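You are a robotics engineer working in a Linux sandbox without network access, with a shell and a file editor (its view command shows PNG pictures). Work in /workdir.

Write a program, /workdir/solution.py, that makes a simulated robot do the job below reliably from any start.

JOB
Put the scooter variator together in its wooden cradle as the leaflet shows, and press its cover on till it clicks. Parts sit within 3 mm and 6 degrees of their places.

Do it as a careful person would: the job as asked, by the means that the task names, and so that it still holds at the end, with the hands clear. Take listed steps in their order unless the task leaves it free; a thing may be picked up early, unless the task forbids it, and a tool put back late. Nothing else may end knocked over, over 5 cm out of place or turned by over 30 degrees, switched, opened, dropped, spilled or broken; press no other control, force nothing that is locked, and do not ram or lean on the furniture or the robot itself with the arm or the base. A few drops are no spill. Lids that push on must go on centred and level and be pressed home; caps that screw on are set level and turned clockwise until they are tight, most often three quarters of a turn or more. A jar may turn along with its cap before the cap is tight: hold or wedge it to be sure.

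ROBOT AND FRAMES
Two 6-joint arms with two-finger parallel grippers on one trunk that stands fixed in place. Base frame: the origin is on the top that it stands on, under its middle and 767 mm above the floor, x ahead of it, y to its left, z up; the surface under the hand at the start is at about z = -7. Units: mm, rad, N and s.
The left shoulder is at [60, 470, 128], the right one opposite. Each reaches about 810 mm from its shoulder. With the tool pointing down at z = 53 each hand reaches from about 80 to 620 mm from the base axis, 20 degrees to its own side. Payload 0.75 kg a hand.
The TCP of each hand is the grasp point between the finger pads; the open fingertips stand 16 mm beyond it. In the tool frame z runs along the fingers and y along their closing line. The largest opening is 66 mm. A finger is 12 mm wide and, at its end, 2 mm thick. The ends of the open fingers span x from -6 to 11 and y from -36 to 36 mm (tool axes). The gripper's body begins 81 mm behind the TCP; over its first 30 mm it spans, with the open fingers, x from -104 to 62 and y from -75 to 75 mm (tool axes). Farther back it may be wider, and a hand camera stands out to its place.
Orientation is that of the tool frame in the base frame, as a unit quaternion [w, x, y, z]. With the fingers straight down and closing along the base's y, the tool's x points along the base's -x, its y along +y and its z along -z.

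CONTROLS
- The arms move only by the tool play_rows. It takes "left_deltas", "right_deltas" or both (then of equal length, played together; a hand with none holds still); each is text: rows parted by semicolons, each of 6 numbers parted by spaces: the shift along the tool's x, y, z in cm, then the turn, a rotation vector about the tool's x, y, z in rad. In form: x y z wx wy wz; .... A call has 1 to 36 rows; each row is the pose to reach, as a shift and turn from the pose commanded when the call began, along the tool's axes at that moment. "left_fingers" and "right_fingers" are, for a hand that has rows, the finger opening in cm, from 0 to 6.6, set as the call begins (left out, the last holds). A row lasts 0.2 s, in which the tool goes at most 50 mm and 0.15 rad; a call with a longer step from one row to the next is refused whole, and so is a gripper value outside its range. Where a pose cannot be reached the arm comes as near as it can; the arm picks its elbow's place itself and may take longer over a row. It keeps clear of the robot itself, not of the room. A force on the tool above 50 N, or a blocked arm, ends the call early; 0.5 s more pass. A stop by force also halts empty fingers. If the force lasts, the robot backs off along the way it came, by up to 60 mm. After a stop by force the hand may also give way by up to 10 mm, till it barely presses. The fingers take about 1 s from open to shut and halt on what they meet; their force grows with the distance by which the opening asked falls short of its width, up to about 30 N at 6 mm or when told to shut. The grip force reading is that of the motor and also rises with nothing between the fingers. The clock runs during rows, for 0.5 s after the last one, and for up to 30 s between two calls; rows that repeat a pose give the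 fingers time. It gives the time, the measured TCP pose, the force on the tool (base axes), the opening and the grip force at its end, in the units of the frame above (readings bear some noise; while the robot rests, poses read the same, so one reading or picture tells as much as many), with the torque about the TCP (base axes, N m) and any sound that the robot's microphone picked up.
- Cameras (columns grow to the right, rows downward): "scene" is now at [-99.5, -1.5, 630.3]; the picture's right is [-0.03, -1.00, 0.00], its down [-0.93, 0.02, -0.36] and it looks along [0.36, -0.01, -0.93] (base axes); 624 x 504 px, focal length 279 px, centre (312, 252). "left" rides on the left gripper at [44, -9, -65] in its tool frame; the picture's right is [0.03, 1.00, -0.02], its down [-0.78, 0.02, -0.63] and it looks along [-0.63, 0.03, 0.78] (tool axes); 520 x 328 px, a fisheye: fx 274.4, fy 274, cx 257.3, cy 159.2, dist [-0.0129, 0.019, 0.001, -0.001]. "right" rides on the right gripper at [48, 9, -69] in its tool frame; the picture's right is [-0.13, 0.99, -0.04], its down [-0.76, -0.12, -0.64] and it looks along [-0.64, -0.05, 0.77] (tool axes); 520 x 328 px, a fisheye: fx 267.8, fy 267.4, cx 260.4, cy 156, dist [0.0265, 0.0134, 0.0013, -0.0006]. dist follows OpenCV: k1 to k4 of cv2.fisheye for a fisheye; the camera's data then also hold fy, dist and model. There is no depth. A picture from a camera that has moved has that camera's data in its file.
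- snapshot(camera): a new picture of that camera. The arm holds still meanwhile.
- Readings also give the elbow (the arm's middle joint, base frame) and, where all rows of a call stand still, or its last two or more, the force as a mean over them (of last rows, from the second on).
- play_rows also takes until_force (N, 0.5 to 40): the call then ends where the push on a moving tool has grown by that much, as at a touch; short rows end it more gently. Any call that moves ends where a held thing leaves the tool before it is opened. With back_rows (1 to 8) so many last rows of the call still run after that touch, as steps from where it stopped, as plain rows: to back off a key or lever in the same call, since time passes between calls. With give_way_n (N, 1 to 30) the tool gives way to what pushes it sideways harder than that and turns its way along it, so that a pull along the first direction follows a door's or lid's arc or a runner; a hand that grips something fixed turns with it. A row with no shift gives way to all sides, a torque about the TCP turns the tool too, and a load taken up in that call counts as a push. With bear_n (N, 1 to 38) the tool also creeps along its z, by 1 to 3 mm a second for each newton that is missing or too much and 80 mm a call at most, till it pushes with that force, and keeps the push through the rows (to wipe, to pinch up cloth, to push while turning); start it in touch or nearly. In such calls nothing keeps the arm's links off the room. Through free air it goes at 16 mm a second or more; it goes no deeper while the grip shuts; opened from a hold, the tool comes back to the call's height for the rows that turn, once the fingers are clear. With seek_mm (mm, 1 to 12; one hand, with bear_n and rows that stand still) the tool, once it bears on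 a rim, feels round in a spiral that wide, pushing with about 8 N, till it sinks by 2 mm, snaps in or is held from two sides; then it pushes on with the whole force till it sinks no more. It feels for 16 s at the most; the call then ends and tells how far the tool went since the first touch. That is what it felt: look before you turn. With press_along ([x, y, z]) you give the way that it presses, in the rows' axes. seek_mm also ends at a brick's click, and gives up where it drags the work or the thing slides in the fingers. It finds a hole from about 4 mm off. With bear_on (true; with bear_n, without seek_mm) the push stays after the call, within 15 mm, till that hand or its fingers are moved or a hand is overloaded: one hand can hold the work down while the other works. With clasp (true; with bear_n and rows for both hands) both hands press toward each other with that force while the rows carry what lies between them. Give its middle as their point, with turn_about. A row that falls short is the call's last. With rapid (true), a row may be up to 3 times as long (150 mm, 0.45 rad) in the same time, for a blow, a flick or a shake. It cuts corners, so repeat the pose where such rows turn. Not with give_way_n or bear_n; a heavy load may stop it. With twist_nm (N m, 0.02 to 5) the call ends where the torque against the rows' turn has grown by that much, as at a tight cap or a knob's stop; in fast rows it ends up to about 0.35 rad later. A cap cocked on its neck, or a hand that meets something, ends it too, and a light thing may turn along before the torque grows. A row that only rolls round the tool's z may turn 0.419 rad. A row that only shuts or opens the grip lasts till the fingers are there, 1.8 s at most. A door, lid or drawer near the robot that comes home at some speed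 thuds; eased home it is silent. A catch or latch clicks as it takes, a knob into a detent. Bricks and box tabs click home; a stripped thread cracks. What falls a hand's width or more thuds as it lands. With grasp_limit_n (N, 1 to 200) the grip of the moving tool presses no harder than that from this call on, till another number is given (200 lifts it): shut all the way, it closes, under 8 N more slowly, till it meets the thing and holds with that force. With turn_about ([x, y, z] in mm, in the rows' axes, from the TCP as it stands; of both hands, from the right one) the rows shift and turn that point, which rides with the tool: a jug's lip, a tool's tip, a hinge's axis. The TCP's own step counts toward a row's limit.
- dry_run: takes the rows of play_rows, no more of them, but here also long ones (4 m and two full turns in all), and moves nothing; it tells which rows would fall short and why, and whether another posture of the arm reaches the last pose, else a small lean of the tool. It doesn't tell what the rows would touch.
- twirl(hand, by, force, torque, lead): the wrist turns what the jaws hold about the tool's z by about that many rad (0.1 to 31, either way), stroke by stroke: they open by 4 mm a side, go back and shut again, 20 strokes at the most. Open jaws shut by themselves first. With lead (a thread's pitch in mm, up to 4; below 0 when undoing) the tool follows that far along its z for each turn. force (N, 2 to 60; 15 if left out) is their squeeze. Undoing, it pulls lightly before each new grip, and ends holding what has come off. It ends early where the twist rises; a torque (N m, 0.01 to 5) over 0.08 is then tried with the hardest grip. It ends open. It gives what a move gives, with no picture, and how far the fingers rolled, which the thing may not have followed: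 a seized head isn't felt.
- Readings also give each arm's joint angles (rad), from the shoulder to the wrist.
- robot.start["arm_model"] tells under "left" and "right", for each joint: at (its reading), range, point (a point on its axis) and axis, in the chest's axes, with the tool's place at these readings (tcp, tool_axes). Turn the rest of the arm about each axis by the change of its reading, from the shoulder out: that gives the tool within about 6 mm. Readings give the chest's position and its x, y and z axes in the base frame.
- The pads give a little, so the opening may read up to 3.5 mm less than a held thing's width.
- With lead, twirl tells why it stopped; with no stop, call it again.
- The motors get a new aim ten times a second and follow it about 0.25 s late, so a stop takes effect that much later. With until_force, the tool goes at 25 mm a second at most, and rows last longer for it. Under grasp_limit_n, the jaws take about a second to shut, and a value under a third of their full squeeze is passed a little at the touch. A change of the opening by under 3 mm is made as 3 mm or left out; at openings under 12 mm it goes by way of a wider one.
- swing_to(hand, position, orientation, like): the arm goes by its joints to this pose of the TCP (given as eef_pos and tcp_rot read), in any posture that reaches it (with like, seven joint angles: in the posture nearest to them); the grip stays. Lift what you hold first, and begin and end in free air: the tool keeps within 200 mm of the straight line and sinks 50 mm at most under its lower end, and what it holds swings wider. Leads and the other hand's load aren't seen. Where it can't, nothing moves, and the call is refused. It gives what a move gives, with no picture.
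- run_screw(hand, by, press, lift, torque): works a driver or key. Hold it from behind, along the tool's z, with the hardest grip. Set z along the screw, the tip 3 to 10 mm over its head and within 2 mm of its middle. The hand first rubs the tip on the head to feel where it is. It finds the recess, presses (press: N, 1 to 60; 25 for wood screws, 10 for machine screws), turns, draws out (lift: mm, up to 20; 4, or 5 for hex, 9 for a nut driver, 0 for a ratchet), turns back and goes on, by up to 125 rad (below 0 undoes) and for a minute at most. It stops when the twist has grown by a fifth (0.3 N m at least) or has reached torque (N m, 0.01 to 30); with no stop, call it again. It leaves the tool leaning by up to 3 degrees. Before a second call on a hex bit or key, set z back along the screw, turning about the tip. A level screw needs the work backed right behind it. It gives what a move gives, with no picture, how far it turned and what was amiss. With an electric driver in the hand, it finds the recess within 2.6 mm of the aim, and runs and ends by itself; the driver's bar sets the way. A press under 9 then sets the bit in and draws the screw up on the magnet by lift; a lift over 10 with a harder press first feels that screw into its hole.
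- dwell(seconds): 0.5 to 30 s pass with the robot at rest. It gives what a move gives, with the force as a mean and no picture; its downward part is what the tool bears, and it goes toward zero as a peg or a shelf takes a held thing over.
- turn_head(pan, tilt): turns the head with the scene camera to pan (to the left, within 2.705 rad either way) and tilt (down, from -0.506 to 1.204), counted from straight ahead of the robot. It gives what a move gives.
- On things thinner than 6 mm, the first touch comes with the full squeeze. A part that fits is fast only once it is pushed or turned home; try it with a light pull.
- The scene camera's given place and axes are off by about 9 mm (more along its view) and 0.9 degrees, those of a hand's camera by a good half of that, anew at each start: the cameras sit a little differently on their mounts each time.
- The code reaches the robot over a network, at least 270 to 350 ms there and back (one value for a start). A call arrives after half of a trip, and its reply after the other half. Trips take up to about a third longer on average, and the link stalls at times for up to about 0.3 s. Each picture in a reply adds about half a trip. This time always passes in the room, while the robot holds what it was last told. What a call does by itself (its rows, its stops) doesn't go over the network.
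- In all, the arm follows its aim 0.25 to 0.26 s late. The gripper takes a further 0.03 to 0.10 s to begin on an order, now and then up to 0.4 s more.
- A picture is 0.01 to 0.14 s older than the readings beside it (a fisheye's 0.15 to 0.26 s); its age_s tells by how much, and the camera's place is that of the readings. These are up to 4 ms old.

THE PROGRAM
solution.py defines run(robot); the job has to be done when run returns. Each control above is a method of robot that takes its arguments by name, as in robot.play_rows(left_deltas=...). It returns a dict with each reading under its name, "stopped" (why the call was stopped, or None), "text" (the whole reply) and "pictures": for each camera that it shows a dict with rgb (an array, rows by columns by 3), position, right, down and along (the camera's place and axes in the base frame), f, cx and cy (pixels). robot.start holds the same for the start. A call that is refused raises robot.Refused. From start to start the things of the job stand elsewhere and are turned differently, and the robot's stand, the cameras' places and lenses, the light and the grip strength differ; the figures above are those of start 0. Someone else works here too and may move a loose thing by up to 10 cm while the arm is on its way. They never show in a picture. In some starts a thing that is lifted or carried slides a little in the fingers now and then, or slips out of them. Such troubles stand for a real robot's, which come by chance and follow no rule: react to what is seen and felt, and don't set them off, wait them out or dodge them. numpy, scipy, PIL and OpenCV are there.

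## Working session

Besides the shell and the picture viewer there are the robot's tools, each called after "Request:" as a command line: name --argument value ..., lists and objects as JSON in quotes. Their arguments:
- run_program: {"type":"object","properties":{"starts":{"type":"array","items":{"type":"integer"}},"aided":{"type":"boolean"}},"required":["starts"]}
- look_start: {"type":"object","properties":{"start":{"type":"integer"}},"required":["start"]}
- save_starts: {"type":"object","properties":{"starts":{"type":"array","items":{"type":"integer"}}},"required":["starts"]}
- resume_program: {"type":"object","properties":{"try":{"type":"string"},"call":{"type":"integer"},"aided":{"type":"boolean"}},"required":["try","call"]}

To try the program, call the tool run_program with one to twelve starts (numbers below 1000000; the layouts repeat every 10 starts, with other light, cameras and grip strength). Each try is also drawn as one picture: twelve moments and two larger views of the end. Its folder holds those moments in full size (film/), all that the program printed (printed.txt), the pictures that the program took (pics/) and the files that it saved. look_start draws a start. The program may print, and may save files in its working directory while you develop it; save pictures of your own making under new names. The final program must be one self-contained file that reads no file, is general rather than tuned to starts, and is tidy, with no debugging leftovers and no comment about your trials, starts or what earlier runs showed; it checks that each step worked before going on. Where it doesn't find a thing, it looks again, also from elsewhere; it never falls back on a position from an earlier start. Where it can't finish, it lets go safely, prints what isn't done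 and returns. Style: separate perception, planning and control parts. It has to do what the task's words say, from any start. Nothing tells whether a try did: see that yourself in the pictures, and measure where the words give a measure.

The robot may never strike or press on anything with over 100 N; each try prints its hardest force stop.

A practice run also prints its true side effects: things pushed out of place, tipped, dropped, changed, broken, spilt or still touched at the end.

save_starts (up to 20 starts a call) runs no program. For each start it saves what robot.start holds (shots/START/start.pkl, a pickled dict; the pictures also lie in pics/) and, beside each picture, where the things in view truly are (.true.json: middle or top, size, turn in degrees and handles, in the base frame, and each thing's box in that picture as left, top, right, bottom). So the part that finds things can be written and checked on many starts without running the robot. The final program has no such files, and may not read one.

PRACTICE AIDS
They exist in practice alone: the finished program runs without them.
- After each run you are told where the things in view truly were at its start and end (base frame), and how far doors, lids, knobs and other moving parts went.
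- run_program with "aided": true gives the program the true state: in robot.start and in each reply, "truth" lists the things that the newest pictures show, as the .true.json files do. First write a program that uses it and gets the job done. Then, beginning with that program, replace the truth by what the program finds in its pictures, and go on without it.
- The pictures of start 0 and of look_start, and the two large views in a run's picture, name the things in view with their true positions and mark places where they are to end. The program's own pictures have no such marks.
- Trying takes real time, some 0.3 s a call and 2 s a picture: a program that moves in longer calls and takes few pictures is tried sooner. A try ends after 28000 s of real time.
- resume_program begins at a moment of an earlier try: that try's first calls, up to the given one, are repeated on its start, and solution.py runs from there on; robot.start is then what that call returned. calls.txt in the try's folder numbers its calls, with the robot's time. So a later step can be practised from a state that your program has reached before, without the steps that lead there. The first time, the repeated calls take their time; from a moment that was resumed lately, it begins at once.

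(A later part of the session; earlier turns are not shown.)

```bash
cd /workdir && cat src/70_job.py
```

```text
# ======================================================================================
# Control: the job
# ======================================================================================

class Job:
    def __init__(self, robot):
        self.robot, self.bench, self.move = robot, None, None
        self.arms = {hand: Arm(robot, hand) for hand in HANDS}
        self.arm, self.surveys, self.setbacks, self.failed = self.arms["left"], 0, 0, []

    def planner(self, part):
        rigs = sorted((arm.rig for arm in self.arms.values()), key=lambda rig: rig is not self.arm.rig)
        return Planner(part, rigs, self.bench, self.failed)

    @property
    def clicked(self):
        return any(arm.heard_click for arm in self.arms.values())

    # ---- getting about

    def travel(self, goal, opening=None):
        arm = self.arm
        route = plan_route(arm.rig, self.bench, arm.pose, goal, max(arm.opening, opening or 0), arm.load)
        if route is None:
            raise Setback(f"the {arm.hand} hand found no free way")
        arm.follow(route, opening)

    def park(self):
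        self.travel(parking_pose(self.arm.rig), WIDE)

    def use(self, hand):
        if hand != self.arm.hand:
            self.park()
            self.arm = self.arms[hand]

    # ---- looking

    def look_from(self, poses):
        views = []
        for pose in poses:
            with suppress(Setback):
                self.travel(pose, WIDE)
                views.append(self.arm.look())
        return views

    def look_at(self, point, nearest=135):
        """Three views of a point; the hand that is at work takes them unless it is too far off."""
        if length(point - self.arm.chain.shoulder) > 620:
            self.use(min(HANDS, key=lambda hand: length(point - self.arms[hand].chain.shoulder)))
        nearest += 10 * (self.setbacks % 3)
        views = self.look_from(plan_looks(self.arm.rig, self.bench, self.arm.pose, point, nearest))
        if len(views) < 2:
            raise Setback(f"the {self.arm.hand} hand found no place to look from")
        return views

    def survey(self):
        views = []
        for hand in reversed(HANDS):
            self.use(hand)
            views += self.look_from(plan_survey(self.arm.rig, self.bench, self.surveys))
        self.surveys += 1
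        return views

    def sight_board(self):
        """Finds the board roughly with the head camera; if need be with the hands aside and the head turned."""
        picture = self.robot.start["pictures"]["scene"]
        for pan, tilt in ((0.0, 1.2), (0.0, 0.9), (0.4, 1.1), (-0.4, 1.1), (0.0, 1.05)):
            if board := find_board([View(picture)], 5.0):
                return board
            for arm in self.arms.values():
                arm.follow(straight(arm.pose, parking_pose(arm.rig), 30))
            self.robot.turn_head(pan=pan, tilt=tilt)
            picture = self.robot.snapshot(camera="scene")["pictures"]["scene"]
        raise Unfinished("the parts board was not found")

    def prepare(self):
        """Calibrates the arms and finds the board, the pulley and the parts."""
        for arm in self.arms.values():
            arm.anchor()
        bench = self.bench = Bench(self.sight_board(), [arm.chain.shoulder for arm in self.arms.values()])
        views = []
        while bench.pulley is None:
            try:
                views += self.survey()
                calibrate(views, bench)
                bench.board = measure_board(bench, views)
                bench.pulley = find_pulley(bench, views)
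            except Setback as setback:
                if self.note(setback) > 2:
                    raise Unfinished(setback) from None
        take_stock(bench, views)
        LOG('prepared',len(bench.loose),'scale %.3f'%bench.pulley.scale)

    def search(self, shape):
        """Looks the whole bench over again, and then closely at what may be a missing part."""
        views = self.survey()
        self.bench.move_board(measure_board(self.bench, views))
        for suspect in [part for part in take_stock(self.bench, views) if part.shape is shape][:3]:
            if self.bench.missing(shape) > 0:
                with suppress(Setback):
                    self.examine(suspect)
        self.review(shape)

    def look_round(self, shape, spot):
        """Looks for a missing part near the spot where it was lost."""
        bench, views = self.bench, self.look_at(spot, 190)
        take_stock(bench, views, spot)
        if shape.count == bench.missing(shape) == 1 and (stray := find_stray(bench, shape, views, spot)):
            bench.admit(stray)

    def review(self, shape):
        """Checks the pulley, and the parts of one shape in it."""
        views = self.look_at(self.bench.pulley.position)
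        if not (shape is COVER and track_cover(self.bench, views)):
            track_pulley(self.bench, views)
        check_seats(self.bench, shape, views)
        if shape is SLIDE:
            track_plate(self.bench, views)
            LOG('    plate',REL(self.bench.pulley,self.bench.seated(PLATE)))
        LOG('  review',len(self.bench.fitted),TRUTH(shape.name));SHOW('review',views[-1],self.bench.pulley,*self.bench.fitted[::-1])

    def examine(self, guess):
        """Takes a close look at a loose part, to learn on which face it lies."""
        bench = self.bench
        views = self.look_at(guess.position)
        bench.forget(guess)
        ground = np.r_[guess.position[:2], bench.level(guess.position)]
        part = locate(guess.shape, guess.scale, ground, views, bench.others(guess))
        LOG('  examined',bench.board.to_own(part.position),part.pose[2,:3],'%.2f'%part.match);SHOW('examined',views[-1],part)
        bench.admit(part)
        if part not in bench.loose:
            bench.phantoms.append(guess.position)
            raise Setback(f"the {part.shape.name} is not where it was expected")
        return part

    # ---- handling parts

    def grip(self, move):
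        """Takes a last look from above, and shuts the fingers on the part."""
        self.use(move.rig.hand)
        arm, bench, self.move = self.arm, self.bench, move
        self.travel(shift(z=HOVER) @ move.grasp, move.opening)
        views, near = [arm.look()], bench.others(move.part)
        part = sweep([move.part], views, level_offsets(5, 1), 1.0, near)[0]
        part = fit(part, views, (2, 2, 0.3, 0, 0, 0.1), blockers=near)
        LOG('  hover',untwist(inverse(move.part.pose)@part.pose)*K6,'%.2f'%part.match);SHOW('hover',views[0],part)
        bench.forget(move.part)
        if part.match < min(SURE, 0.8 * move.part.match):
            raise Setback(f"the {part.shape.name} is no longer where it was")
        grasp = part.pose @ inverse(move.part.pose) @ move.grasp
        self.move = replace(move, part=part, grasp=grasp)
        for _ in range(4):
            arm.follow(straight(arm.pose, shift(z=18) @ grasp, 7))
            arm.creep(Fingers.tips, tips_of(grasp), 3.5)
            LOG('    off %.2f'%((tips_of(arm.pose) - tips_of(grasp)) @ grasp[:3, 1]))
            if abs((tips_of(arm.pose) - tips_of(grasp)) @ grasp[:3, 1]) < move.tolerance:
                break
        arm.set_fingers(0)
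        LOG('  grip %.1f'%(arm.opening-move.width),untwist(inverse(grasp)@arm.pose)*K6)
        if not -move.leeway < arm.opening - move.width < 1.5:
            bench.phantoms += [part.position] * (arm.opening < 3)
            raise Setback(f"the fingers missed the {part.shape.name}")
        hold = inverse(grasp) @ part.pose
        hold[[0, 2], 3] = apply(inverse(arm.pose), part.position)[[0, 2]]
        arm.load = part.at(hold)

    def pick_up(self, move):
        """Grips a part; if the rails pinch it, a light and steady pull draws it out."""
        if not self.bench.wedges(move.part):
            return self.grip(move)
        self.use(move.rig.hand)
        self.travel(shift(z=HOVER - 9) @ move.grasp, move.opening)
        self.arm.rise(9, 3)
        unladen = self.arm.upward_force
        self.grip(move)
        if not self.arm.draw(unladen):
            self.arm.creep(self.arm.load.position, move.part.position)
            self.let_go()
            raise Setback("a roller is stuck between the rails")

    def carry(self, goal, height):
        self.arm.rise(20)
        self.travel(shift(z=height) @ goal @ inverse(self.arm.load.pose))

    def let_go(self):
        arm = self.arm
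        arm.load = None
        if arm.opening < WIDE - 4:
            arm.set_fingers(arm.opening + 4)
        if (height := self.bench.pulley.position[2] + 45 - tips_of(arm.pose)[2]) > 5:
            arm.rise(min(height, 35))

    def lay_down(self, goal):
        """Sets the held part down until it touches."""
        self.carry(goal, 20)
        arm = self.arm
        arm.creep(arm.load.position, goal[:3, 3] - 1.5 * Z, 3.5)
        self.bench.loose.insert(0, arm.load.at(goal))
        SHOW('laid',arm.look(),arm.load.at(arm.pose@arm.load.pose))
        self.let_go()

    def put_back(self):
        """Sets the held part down where it was taken; one out of the pulley goes to a free spot."""
        arm, part, grasp = self.arm, self.move.part, self.move.grasp
        if self.bench.on_pulley(part):
            grasp = max((shift(*spot - part.foot) @ grasp for spot in self.bench.free_spots(part)),
                        key=arm.rig.room, default=grasp)
        self.lay_down(grasp @ arm.load.pose)

    def line_up(self, seat):
        """Looks at the held part and the pulley under it, and squares the part with its seat."""
        arm, bench = self.arm, self.bench
        view = arm.look()
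        held = sight_load(arm.load, view)
        pulley = sweep([bench.pulley], [view], level_offsets(6, 1), 1.0, [held, *bench.fitted])[0]
        pulley = fit(pulley, [view], (1, 1, 0.1, 0, 0, 0.01), blockers=[held, *bench.fitted])
        LOG('  held',(held.position-apply(arm.pose,arm.load.position))@arm.pose[:3,:3],untwist(inverse(arm.pose)@held.pose@inverse(arm.load.pose))[3:]/DEG,'%.2f'%held.match,'pulley',(pulley.position-bench.pulley.position)[:2],'%.2f'%(untwist(inverse(bench.pulley.pose)@pulley.pose)[5]/DEG),'%.2f'%pulley.match);SHOW('held',view,held,pulley,*bench.fitted)
        if held.match < FOUND:
            raise Setback(f"the {held.shape.name} has shifted in the fingers")
        if held.shape.count > 1:        # the large parts hide the pulley
            if pulley.match < FOUND:
                raise Setback("the pulley is no longer where it was")
            seat = pulley.pose @ inverse(bench.pulley.pose) @ seat
        arm.load = held.at(inverse(arm.pose) @ held.pose)
        final = seat @ inverse(arm.load.pose)
        if arm.rig.room(final) < 0.03 or clearance(bench, final, Fingers(arm.opening + 2)) < -1.5:
            raise Setback(f"the {held.shape.name} has turned too far in the fingers")
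        arm.follow(straight(arm.pose, shift(z=HOVER - 7) @ final, 5))
        return seat

    def lower(self, goal):
        """Lowers the held part into its seat; where it catches, it is lifted and tried a little aside."""
        arm = self.arm
        for aside in 0.7 * np.array([0 * X, -X, X, Y, -Y]):
            seat = self.line_up(goal)
            left = arm.creep(arm.load.position, apply(seat, aside))
            LOG('  down left %.1f'%left,REL(self.bench.pulley,arm.load.at(arm.pose@arm.load.pose)));SHOW('down',arm.look(),arm.load.at(arm.pose@arm.load.pose),self.bench.pulley,*self.bench.fitted)
            if left < 3:
                return
            arm.rise(max(5, HOVER - left))
        raise Setback(f"the {arm.load.shape.name} doesn't go into its seat")

    def hook(self, goal):
        """Lowers the cover aslant and draws its low side up to the pulley's rim, which centres it."""
        arm, middle = self.arm, goal[:3, 3] + 8.5 * Z
        outward, low_side, _ = arm.axes
        self.line_up(shift(*middle + 1.5 * low_side) @ turn(outward, -6 * DEG) @ pose_of(goal[:3, :3]))
        left = arm.creep(arm.load.position, middle + 1.5 * low_side)
        arm.sidle(arm.load.position, middle - 1.2 * low_side)
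        LOG('  down left %.1f'%left,REL(self.bench.pulley,arm.load.at(arm.pose@arm.load.pose)));SHOW('down',arm.look(),arm.load.at(arm.pose@arm.load.pose),self.bench.pulley,*self.bench.fitted)

    def insert(self, move):
        self.pick_up(move)
        self.carry(move.goal, HOVER)
        (self.hook if move.part.shape is COVER else self.lower)(move.goal)
        self.bench.fitted.append(move.part.at(move.goal))
        self.let_go()
        self.review(move.part.shape)

    # ---- the steps

    def advance(self, shape):
        """Brings a loose part into its seat, or a step nearer to that."""
        bench = self.bench
        parts = [part for part in bench.loose if part.shape is shape]
        if not parts:
            return self.search(shape)
        part = min(parts, key=lambda part: (not bench.on_pulley(part), bench.wedges(part)))
        if (part.match < SURE or shape is SLIDE) and not bench.on_pulley(part):
            part = self.examine(part)
        planner = self.planner(part)
        if move := planner.fitting(part):
            LOG('insert',shape.name,bench.board.to_own(part.position),DESCRIBE(move))
            if move.rig is not self.arm.rig or not bench.fitted:
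                seat = inverse(bench.pulley.pose) @ move.goal
                self.use(move.rig.hand)
                track_pulley(bench, self.look_at(bench.pulley.position))
                move.goal = bench.pulley.pose @ seat
            self.insert(move)
        elif move := planner.turning(part) or shape.count > 1 and planner.snatching(part):
            LOG('turn',shape.name,bench.board.to_own(part.position),DESCRIBE(move),bench.board.to_own(move.goal[:3,3]),move.goal[2,:3])
            self.pick_up(move)
            self.lay_down(move.goal)
            if bench.on_pulley(part):
                self.review(shape)
        else:
            bench.forget(part)
            self.failed.clear()
            raise Setback(f"no hand can take hold of a {shape.name}")

    def advance_slide(self, shape):
        """Centres the plate first, since a slide that catches on the edge of its notch would tip it."""
        plate = self.bench.seated(PLATE)
        for _ in range(3):
            off_centre = length(self.bench.pulley.to_own(plate.position)[:2]) > 0.6
            if off_centre and (move := self.planner(plate).centring()):
                LOG('centre',DESCRIBE(move))
                self.grip(move)
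                self.let_go()
                self.review(shape)
        if self.bench.free_seats(shape):
            self.advance(shape)

    def press_cover(self, shape):
        """Takes the seated cover by its neck and pushes it straight down till it clicks."""
        if self.bench.free_seats(shape):
            return self.advance(shape)
        if not (move := self.planner(self.bench.seated(shape)).holding()):
            raise Setback("no hand can press the cover")
        self.grip(move)
        self.arm.load = None
        self.arm.press()
        self.let_go()
        self.review(shape)
        if not self.clicked:
            raise Setback("the cover has not clicked")

    def recover(self, shape):
        """Puts back what the hand holds, and looks afresh at the pulley and the place of the setback."""
        spot = tips_of(self.arm.pose)
        if self.arm.load:
            self.put_back()
        else:
            self.let_go()
        try:
            self.review(shape)
        except Setback:
            self.search(shape)
        if self.bench.missing(shape) > 0:
            spot[2] = self.bench.level(spot)
            with suppress(Setback):
                self.look_round(shape, spot)
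            LOG('  looked round; missing',self.bench.missing(shape))

    def note(self, setback):
        LOG('SETBACK',setback)
        self.setbacks += 1
        return self.setbacks

    def persist(self, step, shape, done):
        """Repeats a step until it is done, recovering from setbacks."""
        trouble = None
        for _ in range(10 + 5 * shape.count):
            earlier = self.move
            try:
                if trouble:
                    self.recover(shape)
                trouble = None
                CHECKPOINT(self)
                if done():
                    return
                step(shape)
            except Setback as setback:
                trouble = setback
                self.note(setback)
                self.failed += [self.move] * (self.move is not earlier)
        raise Unfinished(trouble or f"a {shape.name} was not found or would not stay in its seat")

    def assemble(self):
        if self.bench is None: #DEV
         self.prepare()
        for shape in ORDER:
            step = self.advance_slide if shape is SLIDE else self.advance
            self.persist(step, shape, lambda: not self.bench.free_seats(shape))
        self.persist(self.press_cover, COVER, lambda: self.clicked and not self.bench.free_seats(COVER))

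    def withdraw(self):
        """Sets down what is held and takes the hand clear."""
        with suppress(Setback):
            if self.arm.load:
                self.put_back()
        with suppress(Setback):
            if self.arm.load:
                self.arm.creep(Fingers.tips, np.r_[tips_of(self.arm.pose)[:2], self.bench.table], 5)
        with suppress(Setback):
            if self.move:
                self.let_go()
        with suppress(Setback):
            if self.bench:
                self.park()

    def left_to_do(self):
        counts = {shape: len(self.bench.free_seats(shape)) if self.move else shape.count for shape in ORDER}
        steps = [f"fit {count} x {shape.name}" for shape, count in counts.items() if count]
        return ", ".join(steps + ["press the cover on"] * (not self.clicked))


def run(robot):
    job = RESUME(robot)
    try:
        job.assemble()
        print("The variator is together, and its cover has clicked.")
    except (Unfinished, robot.Refused) as reason:
        print(f"Stopped, as {reason}. Not done: {job.left_to_do()}.")
    finally:
        job.withdraw()
```

```bash
cd /workdir && cat src/00_head.py src/28_bench.py src/35_find.py src/40_assembly.py
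```

```text
"""Assembles a scooter variator: six rollers, the ramp plate, three slide pieces and the cover.

The arms first survey the bench, and the survey pictures calibrate their joints and cameras.
Every part is then found by fitting its edge model to hand-camera pictures: where it lies,
how it sits in the fingers, and how it has come to rest in the pulley.

Units are mm, rad and N. Poses are 4 x 4 matrices, in the base frame unless named otherwise.
"""
import itertools
from contextlib import suppress
from dataclasses import dataclass, replace
from functools import cache, cached_property

import cv2
import numpy as np
from scipy import ndimage
from scipy.optimize import least_squares
from scipy.spatial import ConvexHull
from scipy.spatial.transform import Rotation

HANDS = ("left", "right")
DEG = np.pi / 180
X, Y, Z = np.eye(3)


class Setback(Exception):
    """An attempt went wrong; it may be made again after a fresh look."""


class Unfinished(Exception):
    """A step of the job can't be completed."""


# ======================================================================================
# Perception: the bench
# ======================================================================================

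class Bench:
    """What is known of the work place: the board, the fixtures round it and the parts."""

    def __init__(self, board, shoulders):
        self.board, self.table = board, board.position[2] - BOARD.thickness
        self.pulley, self.loose, self.fitted, self.stands, self.phantoms = None, [], [], [], []
        feet = [shift(*shoulder[:2]) for shoulder in shoulders]
        self.fixtures = [Thing(Shape(drum(55, -10, 25), drum(35, 0, 700),
                                     *[block(115, 115, -10, 20, pose=foot) for foot in feet],
                                     *[drum(105, 0, 170, foot) for foot in feet]), np.eye(4))]

    @property
    def leaflet(self):
        """The space kept free for the leaflet, which leans back from the board's far edge."""
        lean = shift(BOARD.half_x + 2) @ turn(Y, 33 * DEG) @ shift(40)
        return Thing(Shape(block(40, 255, -40, 350, pose=lean)), self.board.pose, self.board.scale)

    @property
    def parts(self):
        return [*filter(None, [self.pulley]), *self.fitted, *self.loose]

    def seated(self, shape):
        return next(part for part in self.fitted if part.shape is shape)

    def missing(self, shape):
        return shape.count - sum(part.shape is shape for part in self.parts)

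    def clashes(self, part):
        """Whether a part would lie within a small one that is known already."""
        return any(other.shape.count > 1 and other.distance(part.position) < 4.5 for other in self.parts)

    def admit(self, part):
        """Adds a loose part that is missing; a faint one isn't believed where a closer look found nothing."""
        refuted = part.match < SURE and any(length(part.position - spot) < 8 for spot in self.phantoms)
        if part.match > FOUND and self.missing(part.shape) > 0 and not self.clashes(part) and not refuted:
            self.loose.append(part)
            if part.shape is PLATE and not self.fitted and part.position[2] > self.board.position[2] + 5:
                self.stands = [Thing(STAND, part.pose, part.scale)]

    def forget(self, part):
        self.loose = [other for other in self.loose if other is not part]

    def move_pulley(self, pulley):
        for part in self.fitted:
            part.pose = pulley.pose @ inverse(self.pulley.pose) @ part.pose
        self.pulley = pulley

    def move_board(self, board):
        for thing in (*self.parts, *self.stands):
            if self.off_board(thing.position) < 0:
                thing.pose = board.pose @ inverse(self.board.pose) @ thing.pose
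        self.board = board

    def free_seats(self, shape):
        seats = [self.pulley.pose @ pose_of(seat[:3, :3], seat[:3, 3] * self.pulley.scale) for seat in shape.seats]
        return [seat for seat in seats
                if not any(part.shape is shape and length(part.position - seat[:3, 3]) < 8 for part in self.fitted)]

    def free_spots(self, part):
        """The roomiest places on the board to set a part down."""
        points = self.ground(5.0)
        aside = np.abs(self.board.to_own(points)[..., None, :2] - BOARD.grooves[:, :2]) - (11, BOARD.groove_half)
        rooms = [-self.off_board(points), aside.max(-1).min(-1), self.leaflet.distance(points) / 3]
        rooms += [thing.distance(points + 8 * Z) / 2 for thing in (*self.parts, *self.stands, *self.fixtures)
                  if thing is not part]
        room, spots = np.min(rooms, axis=0), []
        while len(spots) < 4 and room.max() > part.shape.girth + 2:
            spots.append(points.reshape(-1, 3)[room.argmax()])
            room[length(points - spots[-1]) < 60] = 0
        return spots

    def on_pulley(self, part):
        return length((part.position - self.pulley.position)[:2]) < PULLEY.cradle_outer * part.scale

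    def others(self, part):
        """The parts near enough to hide the given one."""
        return [other for other in self.parts if other is not part and other.distance(part.position) < 70]

    def off_board(self, points):
        """How far points lie outside the board's outline; below zero within it."""
        return (np.abs(self.board.to_own(points)[..., :2]) - (BOARD.half_x, BOARD.half_y)).max(-1)

    def wedges(self, part):
        """Whether the part is a roller that lies across a groove, its faces pinched by the rails."""
        aside = np.abs(self.board.to_own(part.position) - BOARD.grooves)
        return (part.shape is ROLLER and abs(part.pose[:3, 1] @ self.board.pose[:3, 0]) > 0.97
                and (aside < (4, BOARD.groove_half + 6, 14)).all(1).any())

    def level(self, points):
        """The height of the board or the table under points."""
        return np.where(self.off_board(points) < 0, self.board.position[2], self.table)

    def ground(self, cell, middle=None, reach=130):
        """A map of points on the board and the table: all round the board, or round a point."""
        xs, ys = np.arange(-300, 190, cell), np.arange(-420, 480, cell)
        if middle is not None:
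            xs, ys = apply(inverse(self.board.pose), middle)[:2, None] + np.arange(-reach, reach, cell)
        points = apply(self.board.pose, grid(xs, ys, [0])).reshape(len(xs), len(ys), 3)
        points[..., 2] = self.level(points)
        return points

    def distance(self, points, ignore=()):
        """How far points are from everything but the ignored things."""
        bodies = [self.board, self.leaflet, *self.fixtures, *self.stands]
        bodies += [part for part in self.parts if length(points - part.position).min() < 110]
        return np.min([points[..., 2] - self.table,
                       *[body.distance(points) for body in bodies if body not in ignore]], axis=0)


# ======================================================================================
# Perception: finding the parts
# ======================================================================================

def overhead(views, points):
    """Colours and edge field of the views merged on a map; what lies at its points comes out sharp."""
    colours, edges = (np.zeros((*points.shape[:2], depth), np.float32) for depth in (3, 2))
    total = 1e-6
    for view in views:
        pixels, sight = view.project(points), view.eye - points
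        weight = np.clip(unit(sight)[..., 2] - 0.4, 0, 1) * (200 / length(sight)) ** 4
        weight = np.float32(weight * (sample(view.clear, pixels) > 0.99))[..., None]
        image = sample(view.evened, pixels)
        colours += weight * image
        edges += weight * edge_field(*gradients(image, 0.6), 2.5 * view.grain)
        total = total + weight
    return colours / total, edges / (total + 0.03)


def roundness(edges, radius, width):
    """For each cell of an edge field, the share of a circle round it that runs along edges."""
    steps = np.arange(-int(radius + 2 * width), int(radius + 2 * width) + 1)
    spokes = grid(steps, steps)[:, ::-1]
    band = np.exp(-0.5 * ((length(spokes) - radius) / width) ** 2)
    kernels = (doubled(unit(spokes)).T * band / band.sum()).reshape(2, len(steps), len(steps))
    return sum(cv2.filter2D(edges[..., k], -1, kernels[k]) for k in (0, 1))


def peaks(score, points, floor, spacing):
    """The points at which a map's score is highest within spacing cells, best first."""
    found = (score > floor) & (score == cv2.dilate(score, disc(spacing)))
    return points[found][np.argsort(-score[found])]


def likely_spots(shape, scale, colours, edges, points):
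    """Points of a merged map that have the shape's girth and, for small parts, its colour."""
    cell = length(points[1, 0, :2] - points[0, 0, :2])
    score = np.maximum(roundness(edges, shape.girth * scale / cell, (1 + shape.girth / 40) / cell), 0)
    if shape is ROLLER:
        yellow = blur(shape.tint(colours), 3 / cell)
        score *= np.clip(cv2.morphologyEx(yellow, cv2.MORPH_TOPHAT, disc(round(15 / cell))) / 90, 0, 1) ** 2
    if shape is SLIDE:
        white = blur(shape.tint(colours), 0.8)
        lighter = np.minimum(white - 2.0 * cv2.medianBlur(np.uint8(white / 2), round(14 / cell) * 2 + 1),
                             cv2.morphologyEx(white, cv2.MORPH_TOPHAT, disc(round(10 / cell))))
        angular = blur(length(edges), 4 / cell) - length(blur(edges, 4 / cell)) / 2
        score = angular * np.sqrt(blur(np.maximum(lighter, 0), 3.5 / cell) / 100)
    return peaks(score, points, 0.12, round(shape.girth / cell))


def best_views(views, point, blockers, count=4):
    """Near views of a point, from different sides."""
    def hidden(view):
        sight = point + np.outer(np.arange(10, 120, 3), unit(view.eye - point))
        return any(body.contains(sight).any() for body in blockers)

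    def appeal(view):
        novelty = min([0.7, *(angle_between(view.eye - point, other.eye - point) for other in chosen)])
        return (0.4 + novelty) / length(view.eye - point) ** 2

    chosen, rest = [], [view for view in views if view.shows(point) and unit(view.eye - point)[2] > 0.35
                        and not hidden(view)]
    while rest and len(chosen) < count:
        chosen.append(rest.pop(np.argmax([appeal(view) for view in rest])))
    return chosen


def locate(shape, scale, ground, views, blockers=()):
    """The way of resting near a point on the ground that the views bear out best; it may be askew."""
    guesses = [Thing(shape, pose_of(rest[:3, :3], ground + scale * rest[:3, 3]), scale) for rest in shape.rests]
    rivals = []
    for guess in sweep(guesses, views, level_offsets(10, 1.5), 1.0, blockers):
        if len(rivals) < 6 and all(length(untwist(inverse(rival.pose) @ guess.pose)[3:]) > 0.6 for rival in rivals):
            rivals.append(guess)
    level, askew = (max((fit(guess, views, (3, 3, 2, tilt, tilt, 0.2), reaches, blockers) for guess in rivals),
                        key=lambda thing: thing.evidence)
                    for tilt, reaches in ((0.02, (3, 2, 1.5, 1.5)), (0.3, (6, 5, 4, 3, 2, 1.5, 1.5))))
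    return askew if askew.match > max(SURE, level.match + 0.1) else level


MAP_HEIGHT = 13.5   # all parts have their widest outline at about this height


def find_board(views, height):
    """The blue patch whose outline comes closest to a rectangle of the board's size."""
    cell, best = 2.0, None
    plane = grid(np.arange(-100, 700, cell), np.arange(-600, 600, cell), [height]).reshape(-1, int(1200 / cell), 3)
    blueness = blur(np.log1p(overhead(views, plane)[0]) @ np.float32([-2, 0, 2]), 1.0)
    for threshold in np.arange(-0.2, 1.0, 0.04):
        mask = cv2.morphologyEx(np.uint8(blueness > threshold), cv2.MORPH_OPEN, disc(1))
        for outline in cv2.findContours(mask, cv2.RETR_EXTERNAL, cv2.CHAIN_APPROX_SIMPLE)[0]:
            if cv2.contourArea(outline) * cell ** 2 < BOARD.half_x * BOARD.half_y:
                continue
            corners = cv2.boxPoints(cv2.minAreaRect(outline))[:, ::-1] * cell + plane[0, 0, :2]
            short, long = sorted(np.diff(corners[:3], axis=0), key=length)
            scales = np.array([length(short) / BOARD.half_x, length(long) / BOARD.half_y]) / 2
            filled = cv2.contourArea(cv2.convexHull(outline)) * cell ** 2 / length(short) / length(long)
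            match = 1 - np.abs(np.log(scales)).sum() - 3 * (1 - filled)
            if match > (best.match if best else 0.65):
                pose = shift(*corners.mean(0), height) @ turn(Z, wrap(heading(short), np.pi))
                best = Thing(BOARD, pose, scales[1], match)
    return best


def measure_board(bench, views):
    """Finds the exact place of the board, and from its size that of the parts."""
    rough = find_board(views, bench.table + BOARD.thickness) or bench.board
    fits = [fit(Thing(BOARD, rough.pose, rough.scale + more), views, (5, 5, 1, 0, 0, 0.02, 0.03), (8, 6, 4, 3, 2, 1.5))
            for more in (0, 0.015, 0.03)]
    board = max(fits, key=lambda board: board.match)
    if board.match < FOUND:
        raise Setback("the parts board was not found")
    return board


def find_pulley(bench, views):
    points = bench.ground(1.25, bench.board.position) + MAP_HEIGHT * Z
    for spot in likely_spots(PULLEY, bench.board.scale, *overhead(views, points), points)[:3]:
        seeing = best_views(views, spot, (), 10)
        pulley = locate(PULLEY, bench.board.scale, spot - MAP_HEIGHT * Z, seeing[:5])
        if pulley.match > FOUND:
            return fit(pulley, seeing, (2, 2, 2, 0.005, 0.005, 0.05, 0.003))
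    raise Setback("the pulley was not found")


def take_stock(bench, views, middle=None):
    """Strikes out the loose parts that have gone and adds those that have turned up; returns fainter finds."""
    points = bench.ground(1.25, middle) + MAP_HEIGHT * Z
    merged, scale, suspects = overhead(views, points), bench.pulley.scale, []
    for part in list(bench.loose):
        seeing = best_views(views, part.position, bench.others(part))
        if len(seeing) > 1 and not bench.on_pulley(part) and (middle is None or length((part.position - middle)[:2]) < 70):
            if fit(part, seeing, (1, 1, 1, 0.01, 0.01, 0.05), (3, 2, 1.5), bench.others(part)).match < 0.8 * FOUND:
                bench.loose.remove(part)
    for shape in (COVER, PLATE, ROLLER, SLIDE):
        faint = []
        for spot in likely_spots(shape, scale, *merged, points):
            if bench.missing(shape) < 1 or len(faint) > 24:
                break
            near = [part for part in bench.parts if part.distance(spot) < 70]
            if bench.distance(spot[None])[0] > 2 and (seeing := best_views(views, spot, near)):
                part = locate(shape, scale, spot - MAP_HEIGHT * Z, seeing, near)
                part.match -= 0.14 * (len(seeing) == 1)
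                LOG('   cand',shape.name,spot,len(seeing),round(part.match,2)) if part.match>0.3 else 0
                (bench.admit if part.match > SURE else faint.append)(part)
        for part in sorted(faint, key=lambda part: -part.match):
            (bench.admit if part.match > FOUND else suspects.append)(part)
    return suspects


# ======================================================================================
# Perception: the assembly and the part in the fingers
# ======================================================================================

def track_pulley(bench, views):
    """Takes in how the pulley has turned in its cradle, and how the board has moved with all on it."""
    old = bench.pulley
    moved = sweep([old], views, level_offsets(20, 1.5), 1.5, bench.fitted)[0]
    guesses = [old.at(moved.pose @ turn(Z, angle * DEG)) for angle in range(-24, 25, 2)]
    guess = sweep(guesses, views, level_offsets(1.5, 0.75), 1.0, bench.fitted)[0]
    inside = [part.at(guess.pose @ inverse(old.pose) @ part.pose) for part in bench.fitted]
    pulley = fit(guess, views, (1, 1, 0.5, 0.002, 0.002, 0.03), blockers=inside)
    LOG('  track',untwist(inverse(old.pose)@pulley.pose)*K6,'%.2f'%pulley.match)
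    if pulley.match < FOUND:
        raise Setback("the pulley is no longer where it was")
    way = (pulley.position - old.position)[:2]
    if length(way) > 1.0:
        board = bench.board.at(shift(*way) @ bench.board.pose)
        bench.move_board(fit(board, views, (0.1, 0.1, 0, 0, 0, 0.03), (8, 6, 4, 3, 2, 1.5)))
    bench.move_pulley(pulley)


def track_plate(bench, views):
    """Takes in how the seated plate has moved within its play."""
    plate = bench.seated(PLATE)
    plate.pose = fit(plate, views, (1, 1, 0.1, 0.002, 0.002, 0.04), blockers=bench.others(plate)).pose


def sits(part, seat):
    """Whether a part is well within what its seat allows."""
    miss = inverse(seat) @ part.pose
    if part.shape is ROLLER:
        angle = np.arccos(min(1.0, abs(miss[1, 1])))
    elif part.shape is COVER:
        angle = angle_between(miss[:3, 2], Z)
    else:
        angle = min(length(untwist(miss @ twin)[3:]) for twin in part.shape.twins)
    return length(miss[:2, 3]) < 2.4 and miss[2, 3] < part.shape.play[0] and angle < part.shape.play[1] * DEG


def track_cover(bench, views):
    """Whether the cover lies on the pulley; once it is down, it shows where the hidden pulley is."""
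    bench.fitted = [part for part in bench.fitted if part.shape is not COVER]
    seat = bench.free_seats(COVER)[0]
    guess = sweep([Thing(COVER, seat, bench.pulley.scale)], views, level_offsets(20, 1.5), 1.5)[0]
    cover = fit(guess, views, (2, 2, 2, 0.05, 0.05, 0), (8, 6, 4, 3, 2, 1.5))
    way = shift(*(cover.position - seat[:3, 3])[:2])
    if cover.match > SURE and sits(cover, way @ seat):
        bench.move_pulley(bench.pulley.at(way @ bench.pulley.pose))
    return cover.match > SURE


def colour_spots(bench, shape, views):
    """Free points in and over the pulley at which the views show a small part's colour, best first."""
    steps = np.arange(-70, 71, 2)
    points = bench.pulley.to_base(grid(steps, steps, np.arange(-11, 20, 2)))
    points = points[bench.distance(points) > (-3 if shape is ROLLER else 2)]
    total = seen = 0
    for view in views:
        tint, clear = shape.tint(view.evened), view.clear.copy()
        for part in bench.parts:
            if part.shape is shape:
                cv2.fillConvexPoly(clear, cv2.convexHull(np.int32(view.project(part.points))), 0)
        size, pixels = shape.girth * view.lens.focal[0] / length(view.eye - bench.pulley.position), view.project(points)
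        shown = sample(clear, pixels) > 0.99
        total, seen = total + shown * sample(blur(tint, size / 2) - blur(tint, 1.5 * size), pixels), seen + shown
    score = total / np.maximum(seen, 1) * (seen > 1)
    while score.max() > 25:
        yield (spot := points[score.argmax()])
        score[length(points - spot) < 10] = 0


def resting_poses(bench, shape, middle):
    """The poses in which a large part would come to rest on what lies round a point."""
    relief, heights = bench.ground(3.0, middle, 150), np.arange(0, 60, 2)
    for row in relief:
        row[:, 2] += ((bench.distance(row[:, None] + np.outer(heights, Z)) < 1) * heights).max(1)
    spots = relief[::2, ::2]
    for spot in spots[length((spots - middle)[..., :2]) < 100]:
        under = relief[length((relief - spot)[..., :2]) < shape.girth * bench.pulley.scale] - spot
        faces = ConvexHull([*under, -200 * Z]).equations
        face = max(faces[faces[:, 2] > 0.01], key=lambda face: face[3] / face[2])
        yield shift(*spot - face[3] / face[2] * Z) @ turn(unit(np.cross(Z, face[:3])), angle_between(Z, face[:3]))


def fit_askew(bench, guess, views):
    """Fits a part that may lie in any attitude near the guess."""
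    freedom, near = (3, 3, 3, 0.3, 0.3, 0.3), bench.others(guess)
    guess = fit(guess, views, freedom, (8, 6, 5, 4), near)
    if guess.shape is PLATE:
        guess = sweep([guess.at(guess.pose @ spin) for spin in spun(120, 3, shift())], views, np.zeros((1, 3)))[0]
    return fit(guess, views, freedom, (3, 2, 1.5, 1.5), near)


def find_stray(bench, shape, views, middle):
    """A part that lies askew, if one is seen: a small one in or on the pulley, a large one near the given point."""
    if shape.count > 1:
        spots = itertools.islice(colour_spots(bench, shape, views), 5)
        rounds = ([shift(*spot) @ tumble for tumble in shape.tumbles] for spot in spots)
    else:
        rounds = [resting_poses(bench, shape, middle)]
    offsets = np.array([offset for offset in grid(*[range(-6, 7, 2)] * 3) if length(offset) < 6.5])
    for poses in rounds:
        guesses = sweep([Thing(shape, pose, bench.pulley.scale) for pose in poses], views, offsets, 2.0)
        fits = [fit_askew(bench, guess, views) for guess in guesses[:16]]
        if fits := [part for part in fits if part.match > SURE and part.evidence > 90 and not bench.clashes(part)]:
            return max(fits, key=lambda part: part.evidence)
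    return None


def check_seats(bench, shape, views):
    """Takes in which seats hold a part of this shape; those that sit badly count as loose."""
    bench.fitted = [part for part in bench.fitted if part.shape is not shape]
    bench.loose = [part for part in bench.loose if part.shape is not shape or not bench.on_pulley(part)]
    under, seats = [bench.pulley, *bench.fitted], bench.free_seats(shape)

    def take_in(part):
        LOG('    seen',REL(bench.pulley,part),'%.2f/%.0f'%(part.match,part.evidence),any(sits(part,seat) for seat in seats))
        if part.match > SURE and not bench.clashes(part):
            (bench.fitted if any(sits(part, seat) for seat in seats) else bench.loose).append(part)

    for seat in seats:
        snug = fit(Thing(shape, seat, bench.pulley.scale), views, (1.5, 1.5, 1, 0.02, 0.02, 0.06), blockers=under)
        if snug.match > FOUND:
            askew = fit_askew(bench, snug, views)
            take_in(askew if askew.match > snug.match + 0.05 and askew.evidence > max(90, snug.evidence) else snug)
    while bench.missing(shape) > 0 and (stray := find_stray(bench, shape, views, bench.pulley.position)):
        LOG('    stray')
        take_in(stray)


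def sight_load(load, view):
    """The held part as the hand's camera shows it; load is where it was last, in the tool frame.

    One view hardly tells distance, so the part is taken to have slid along the fingers,
    unless another pose between them fits clearly better.
    """
    axes, steps, pivot = view.tool[:3, :3], np.arange(-5, 5.1), shift(*Fingers.tips - 3 * Z)
    sunk = sweep([load.at(view.tool @ load.pose)], [view], np.outer(np.arange(0, 6.1, 0.5), axes[:, 2]))[0]
    sunk = fit(sunk, [view], (0.2, 0.3, 1, 0.02, 0.02, 0.03), axes=axes)
    guesses = [load.at(view.tool @ pivot @ turn(Y, angle * DEG) @ inverse(pivot) @ load.pose)
               for angle in ([0] if load.shape is ROLLER else range(-30, 31, 2))]
    swung = sweep(guesses, [view], grid(steps, [0], steps) @ axes.T)[0]
    swung = fit(swung, [view], (2, 0.3, 2, 0.02, 0.1, 0.03), axes=axes)
    return swung if swung.evidence > sunk.evidence + 20 else sunk
```

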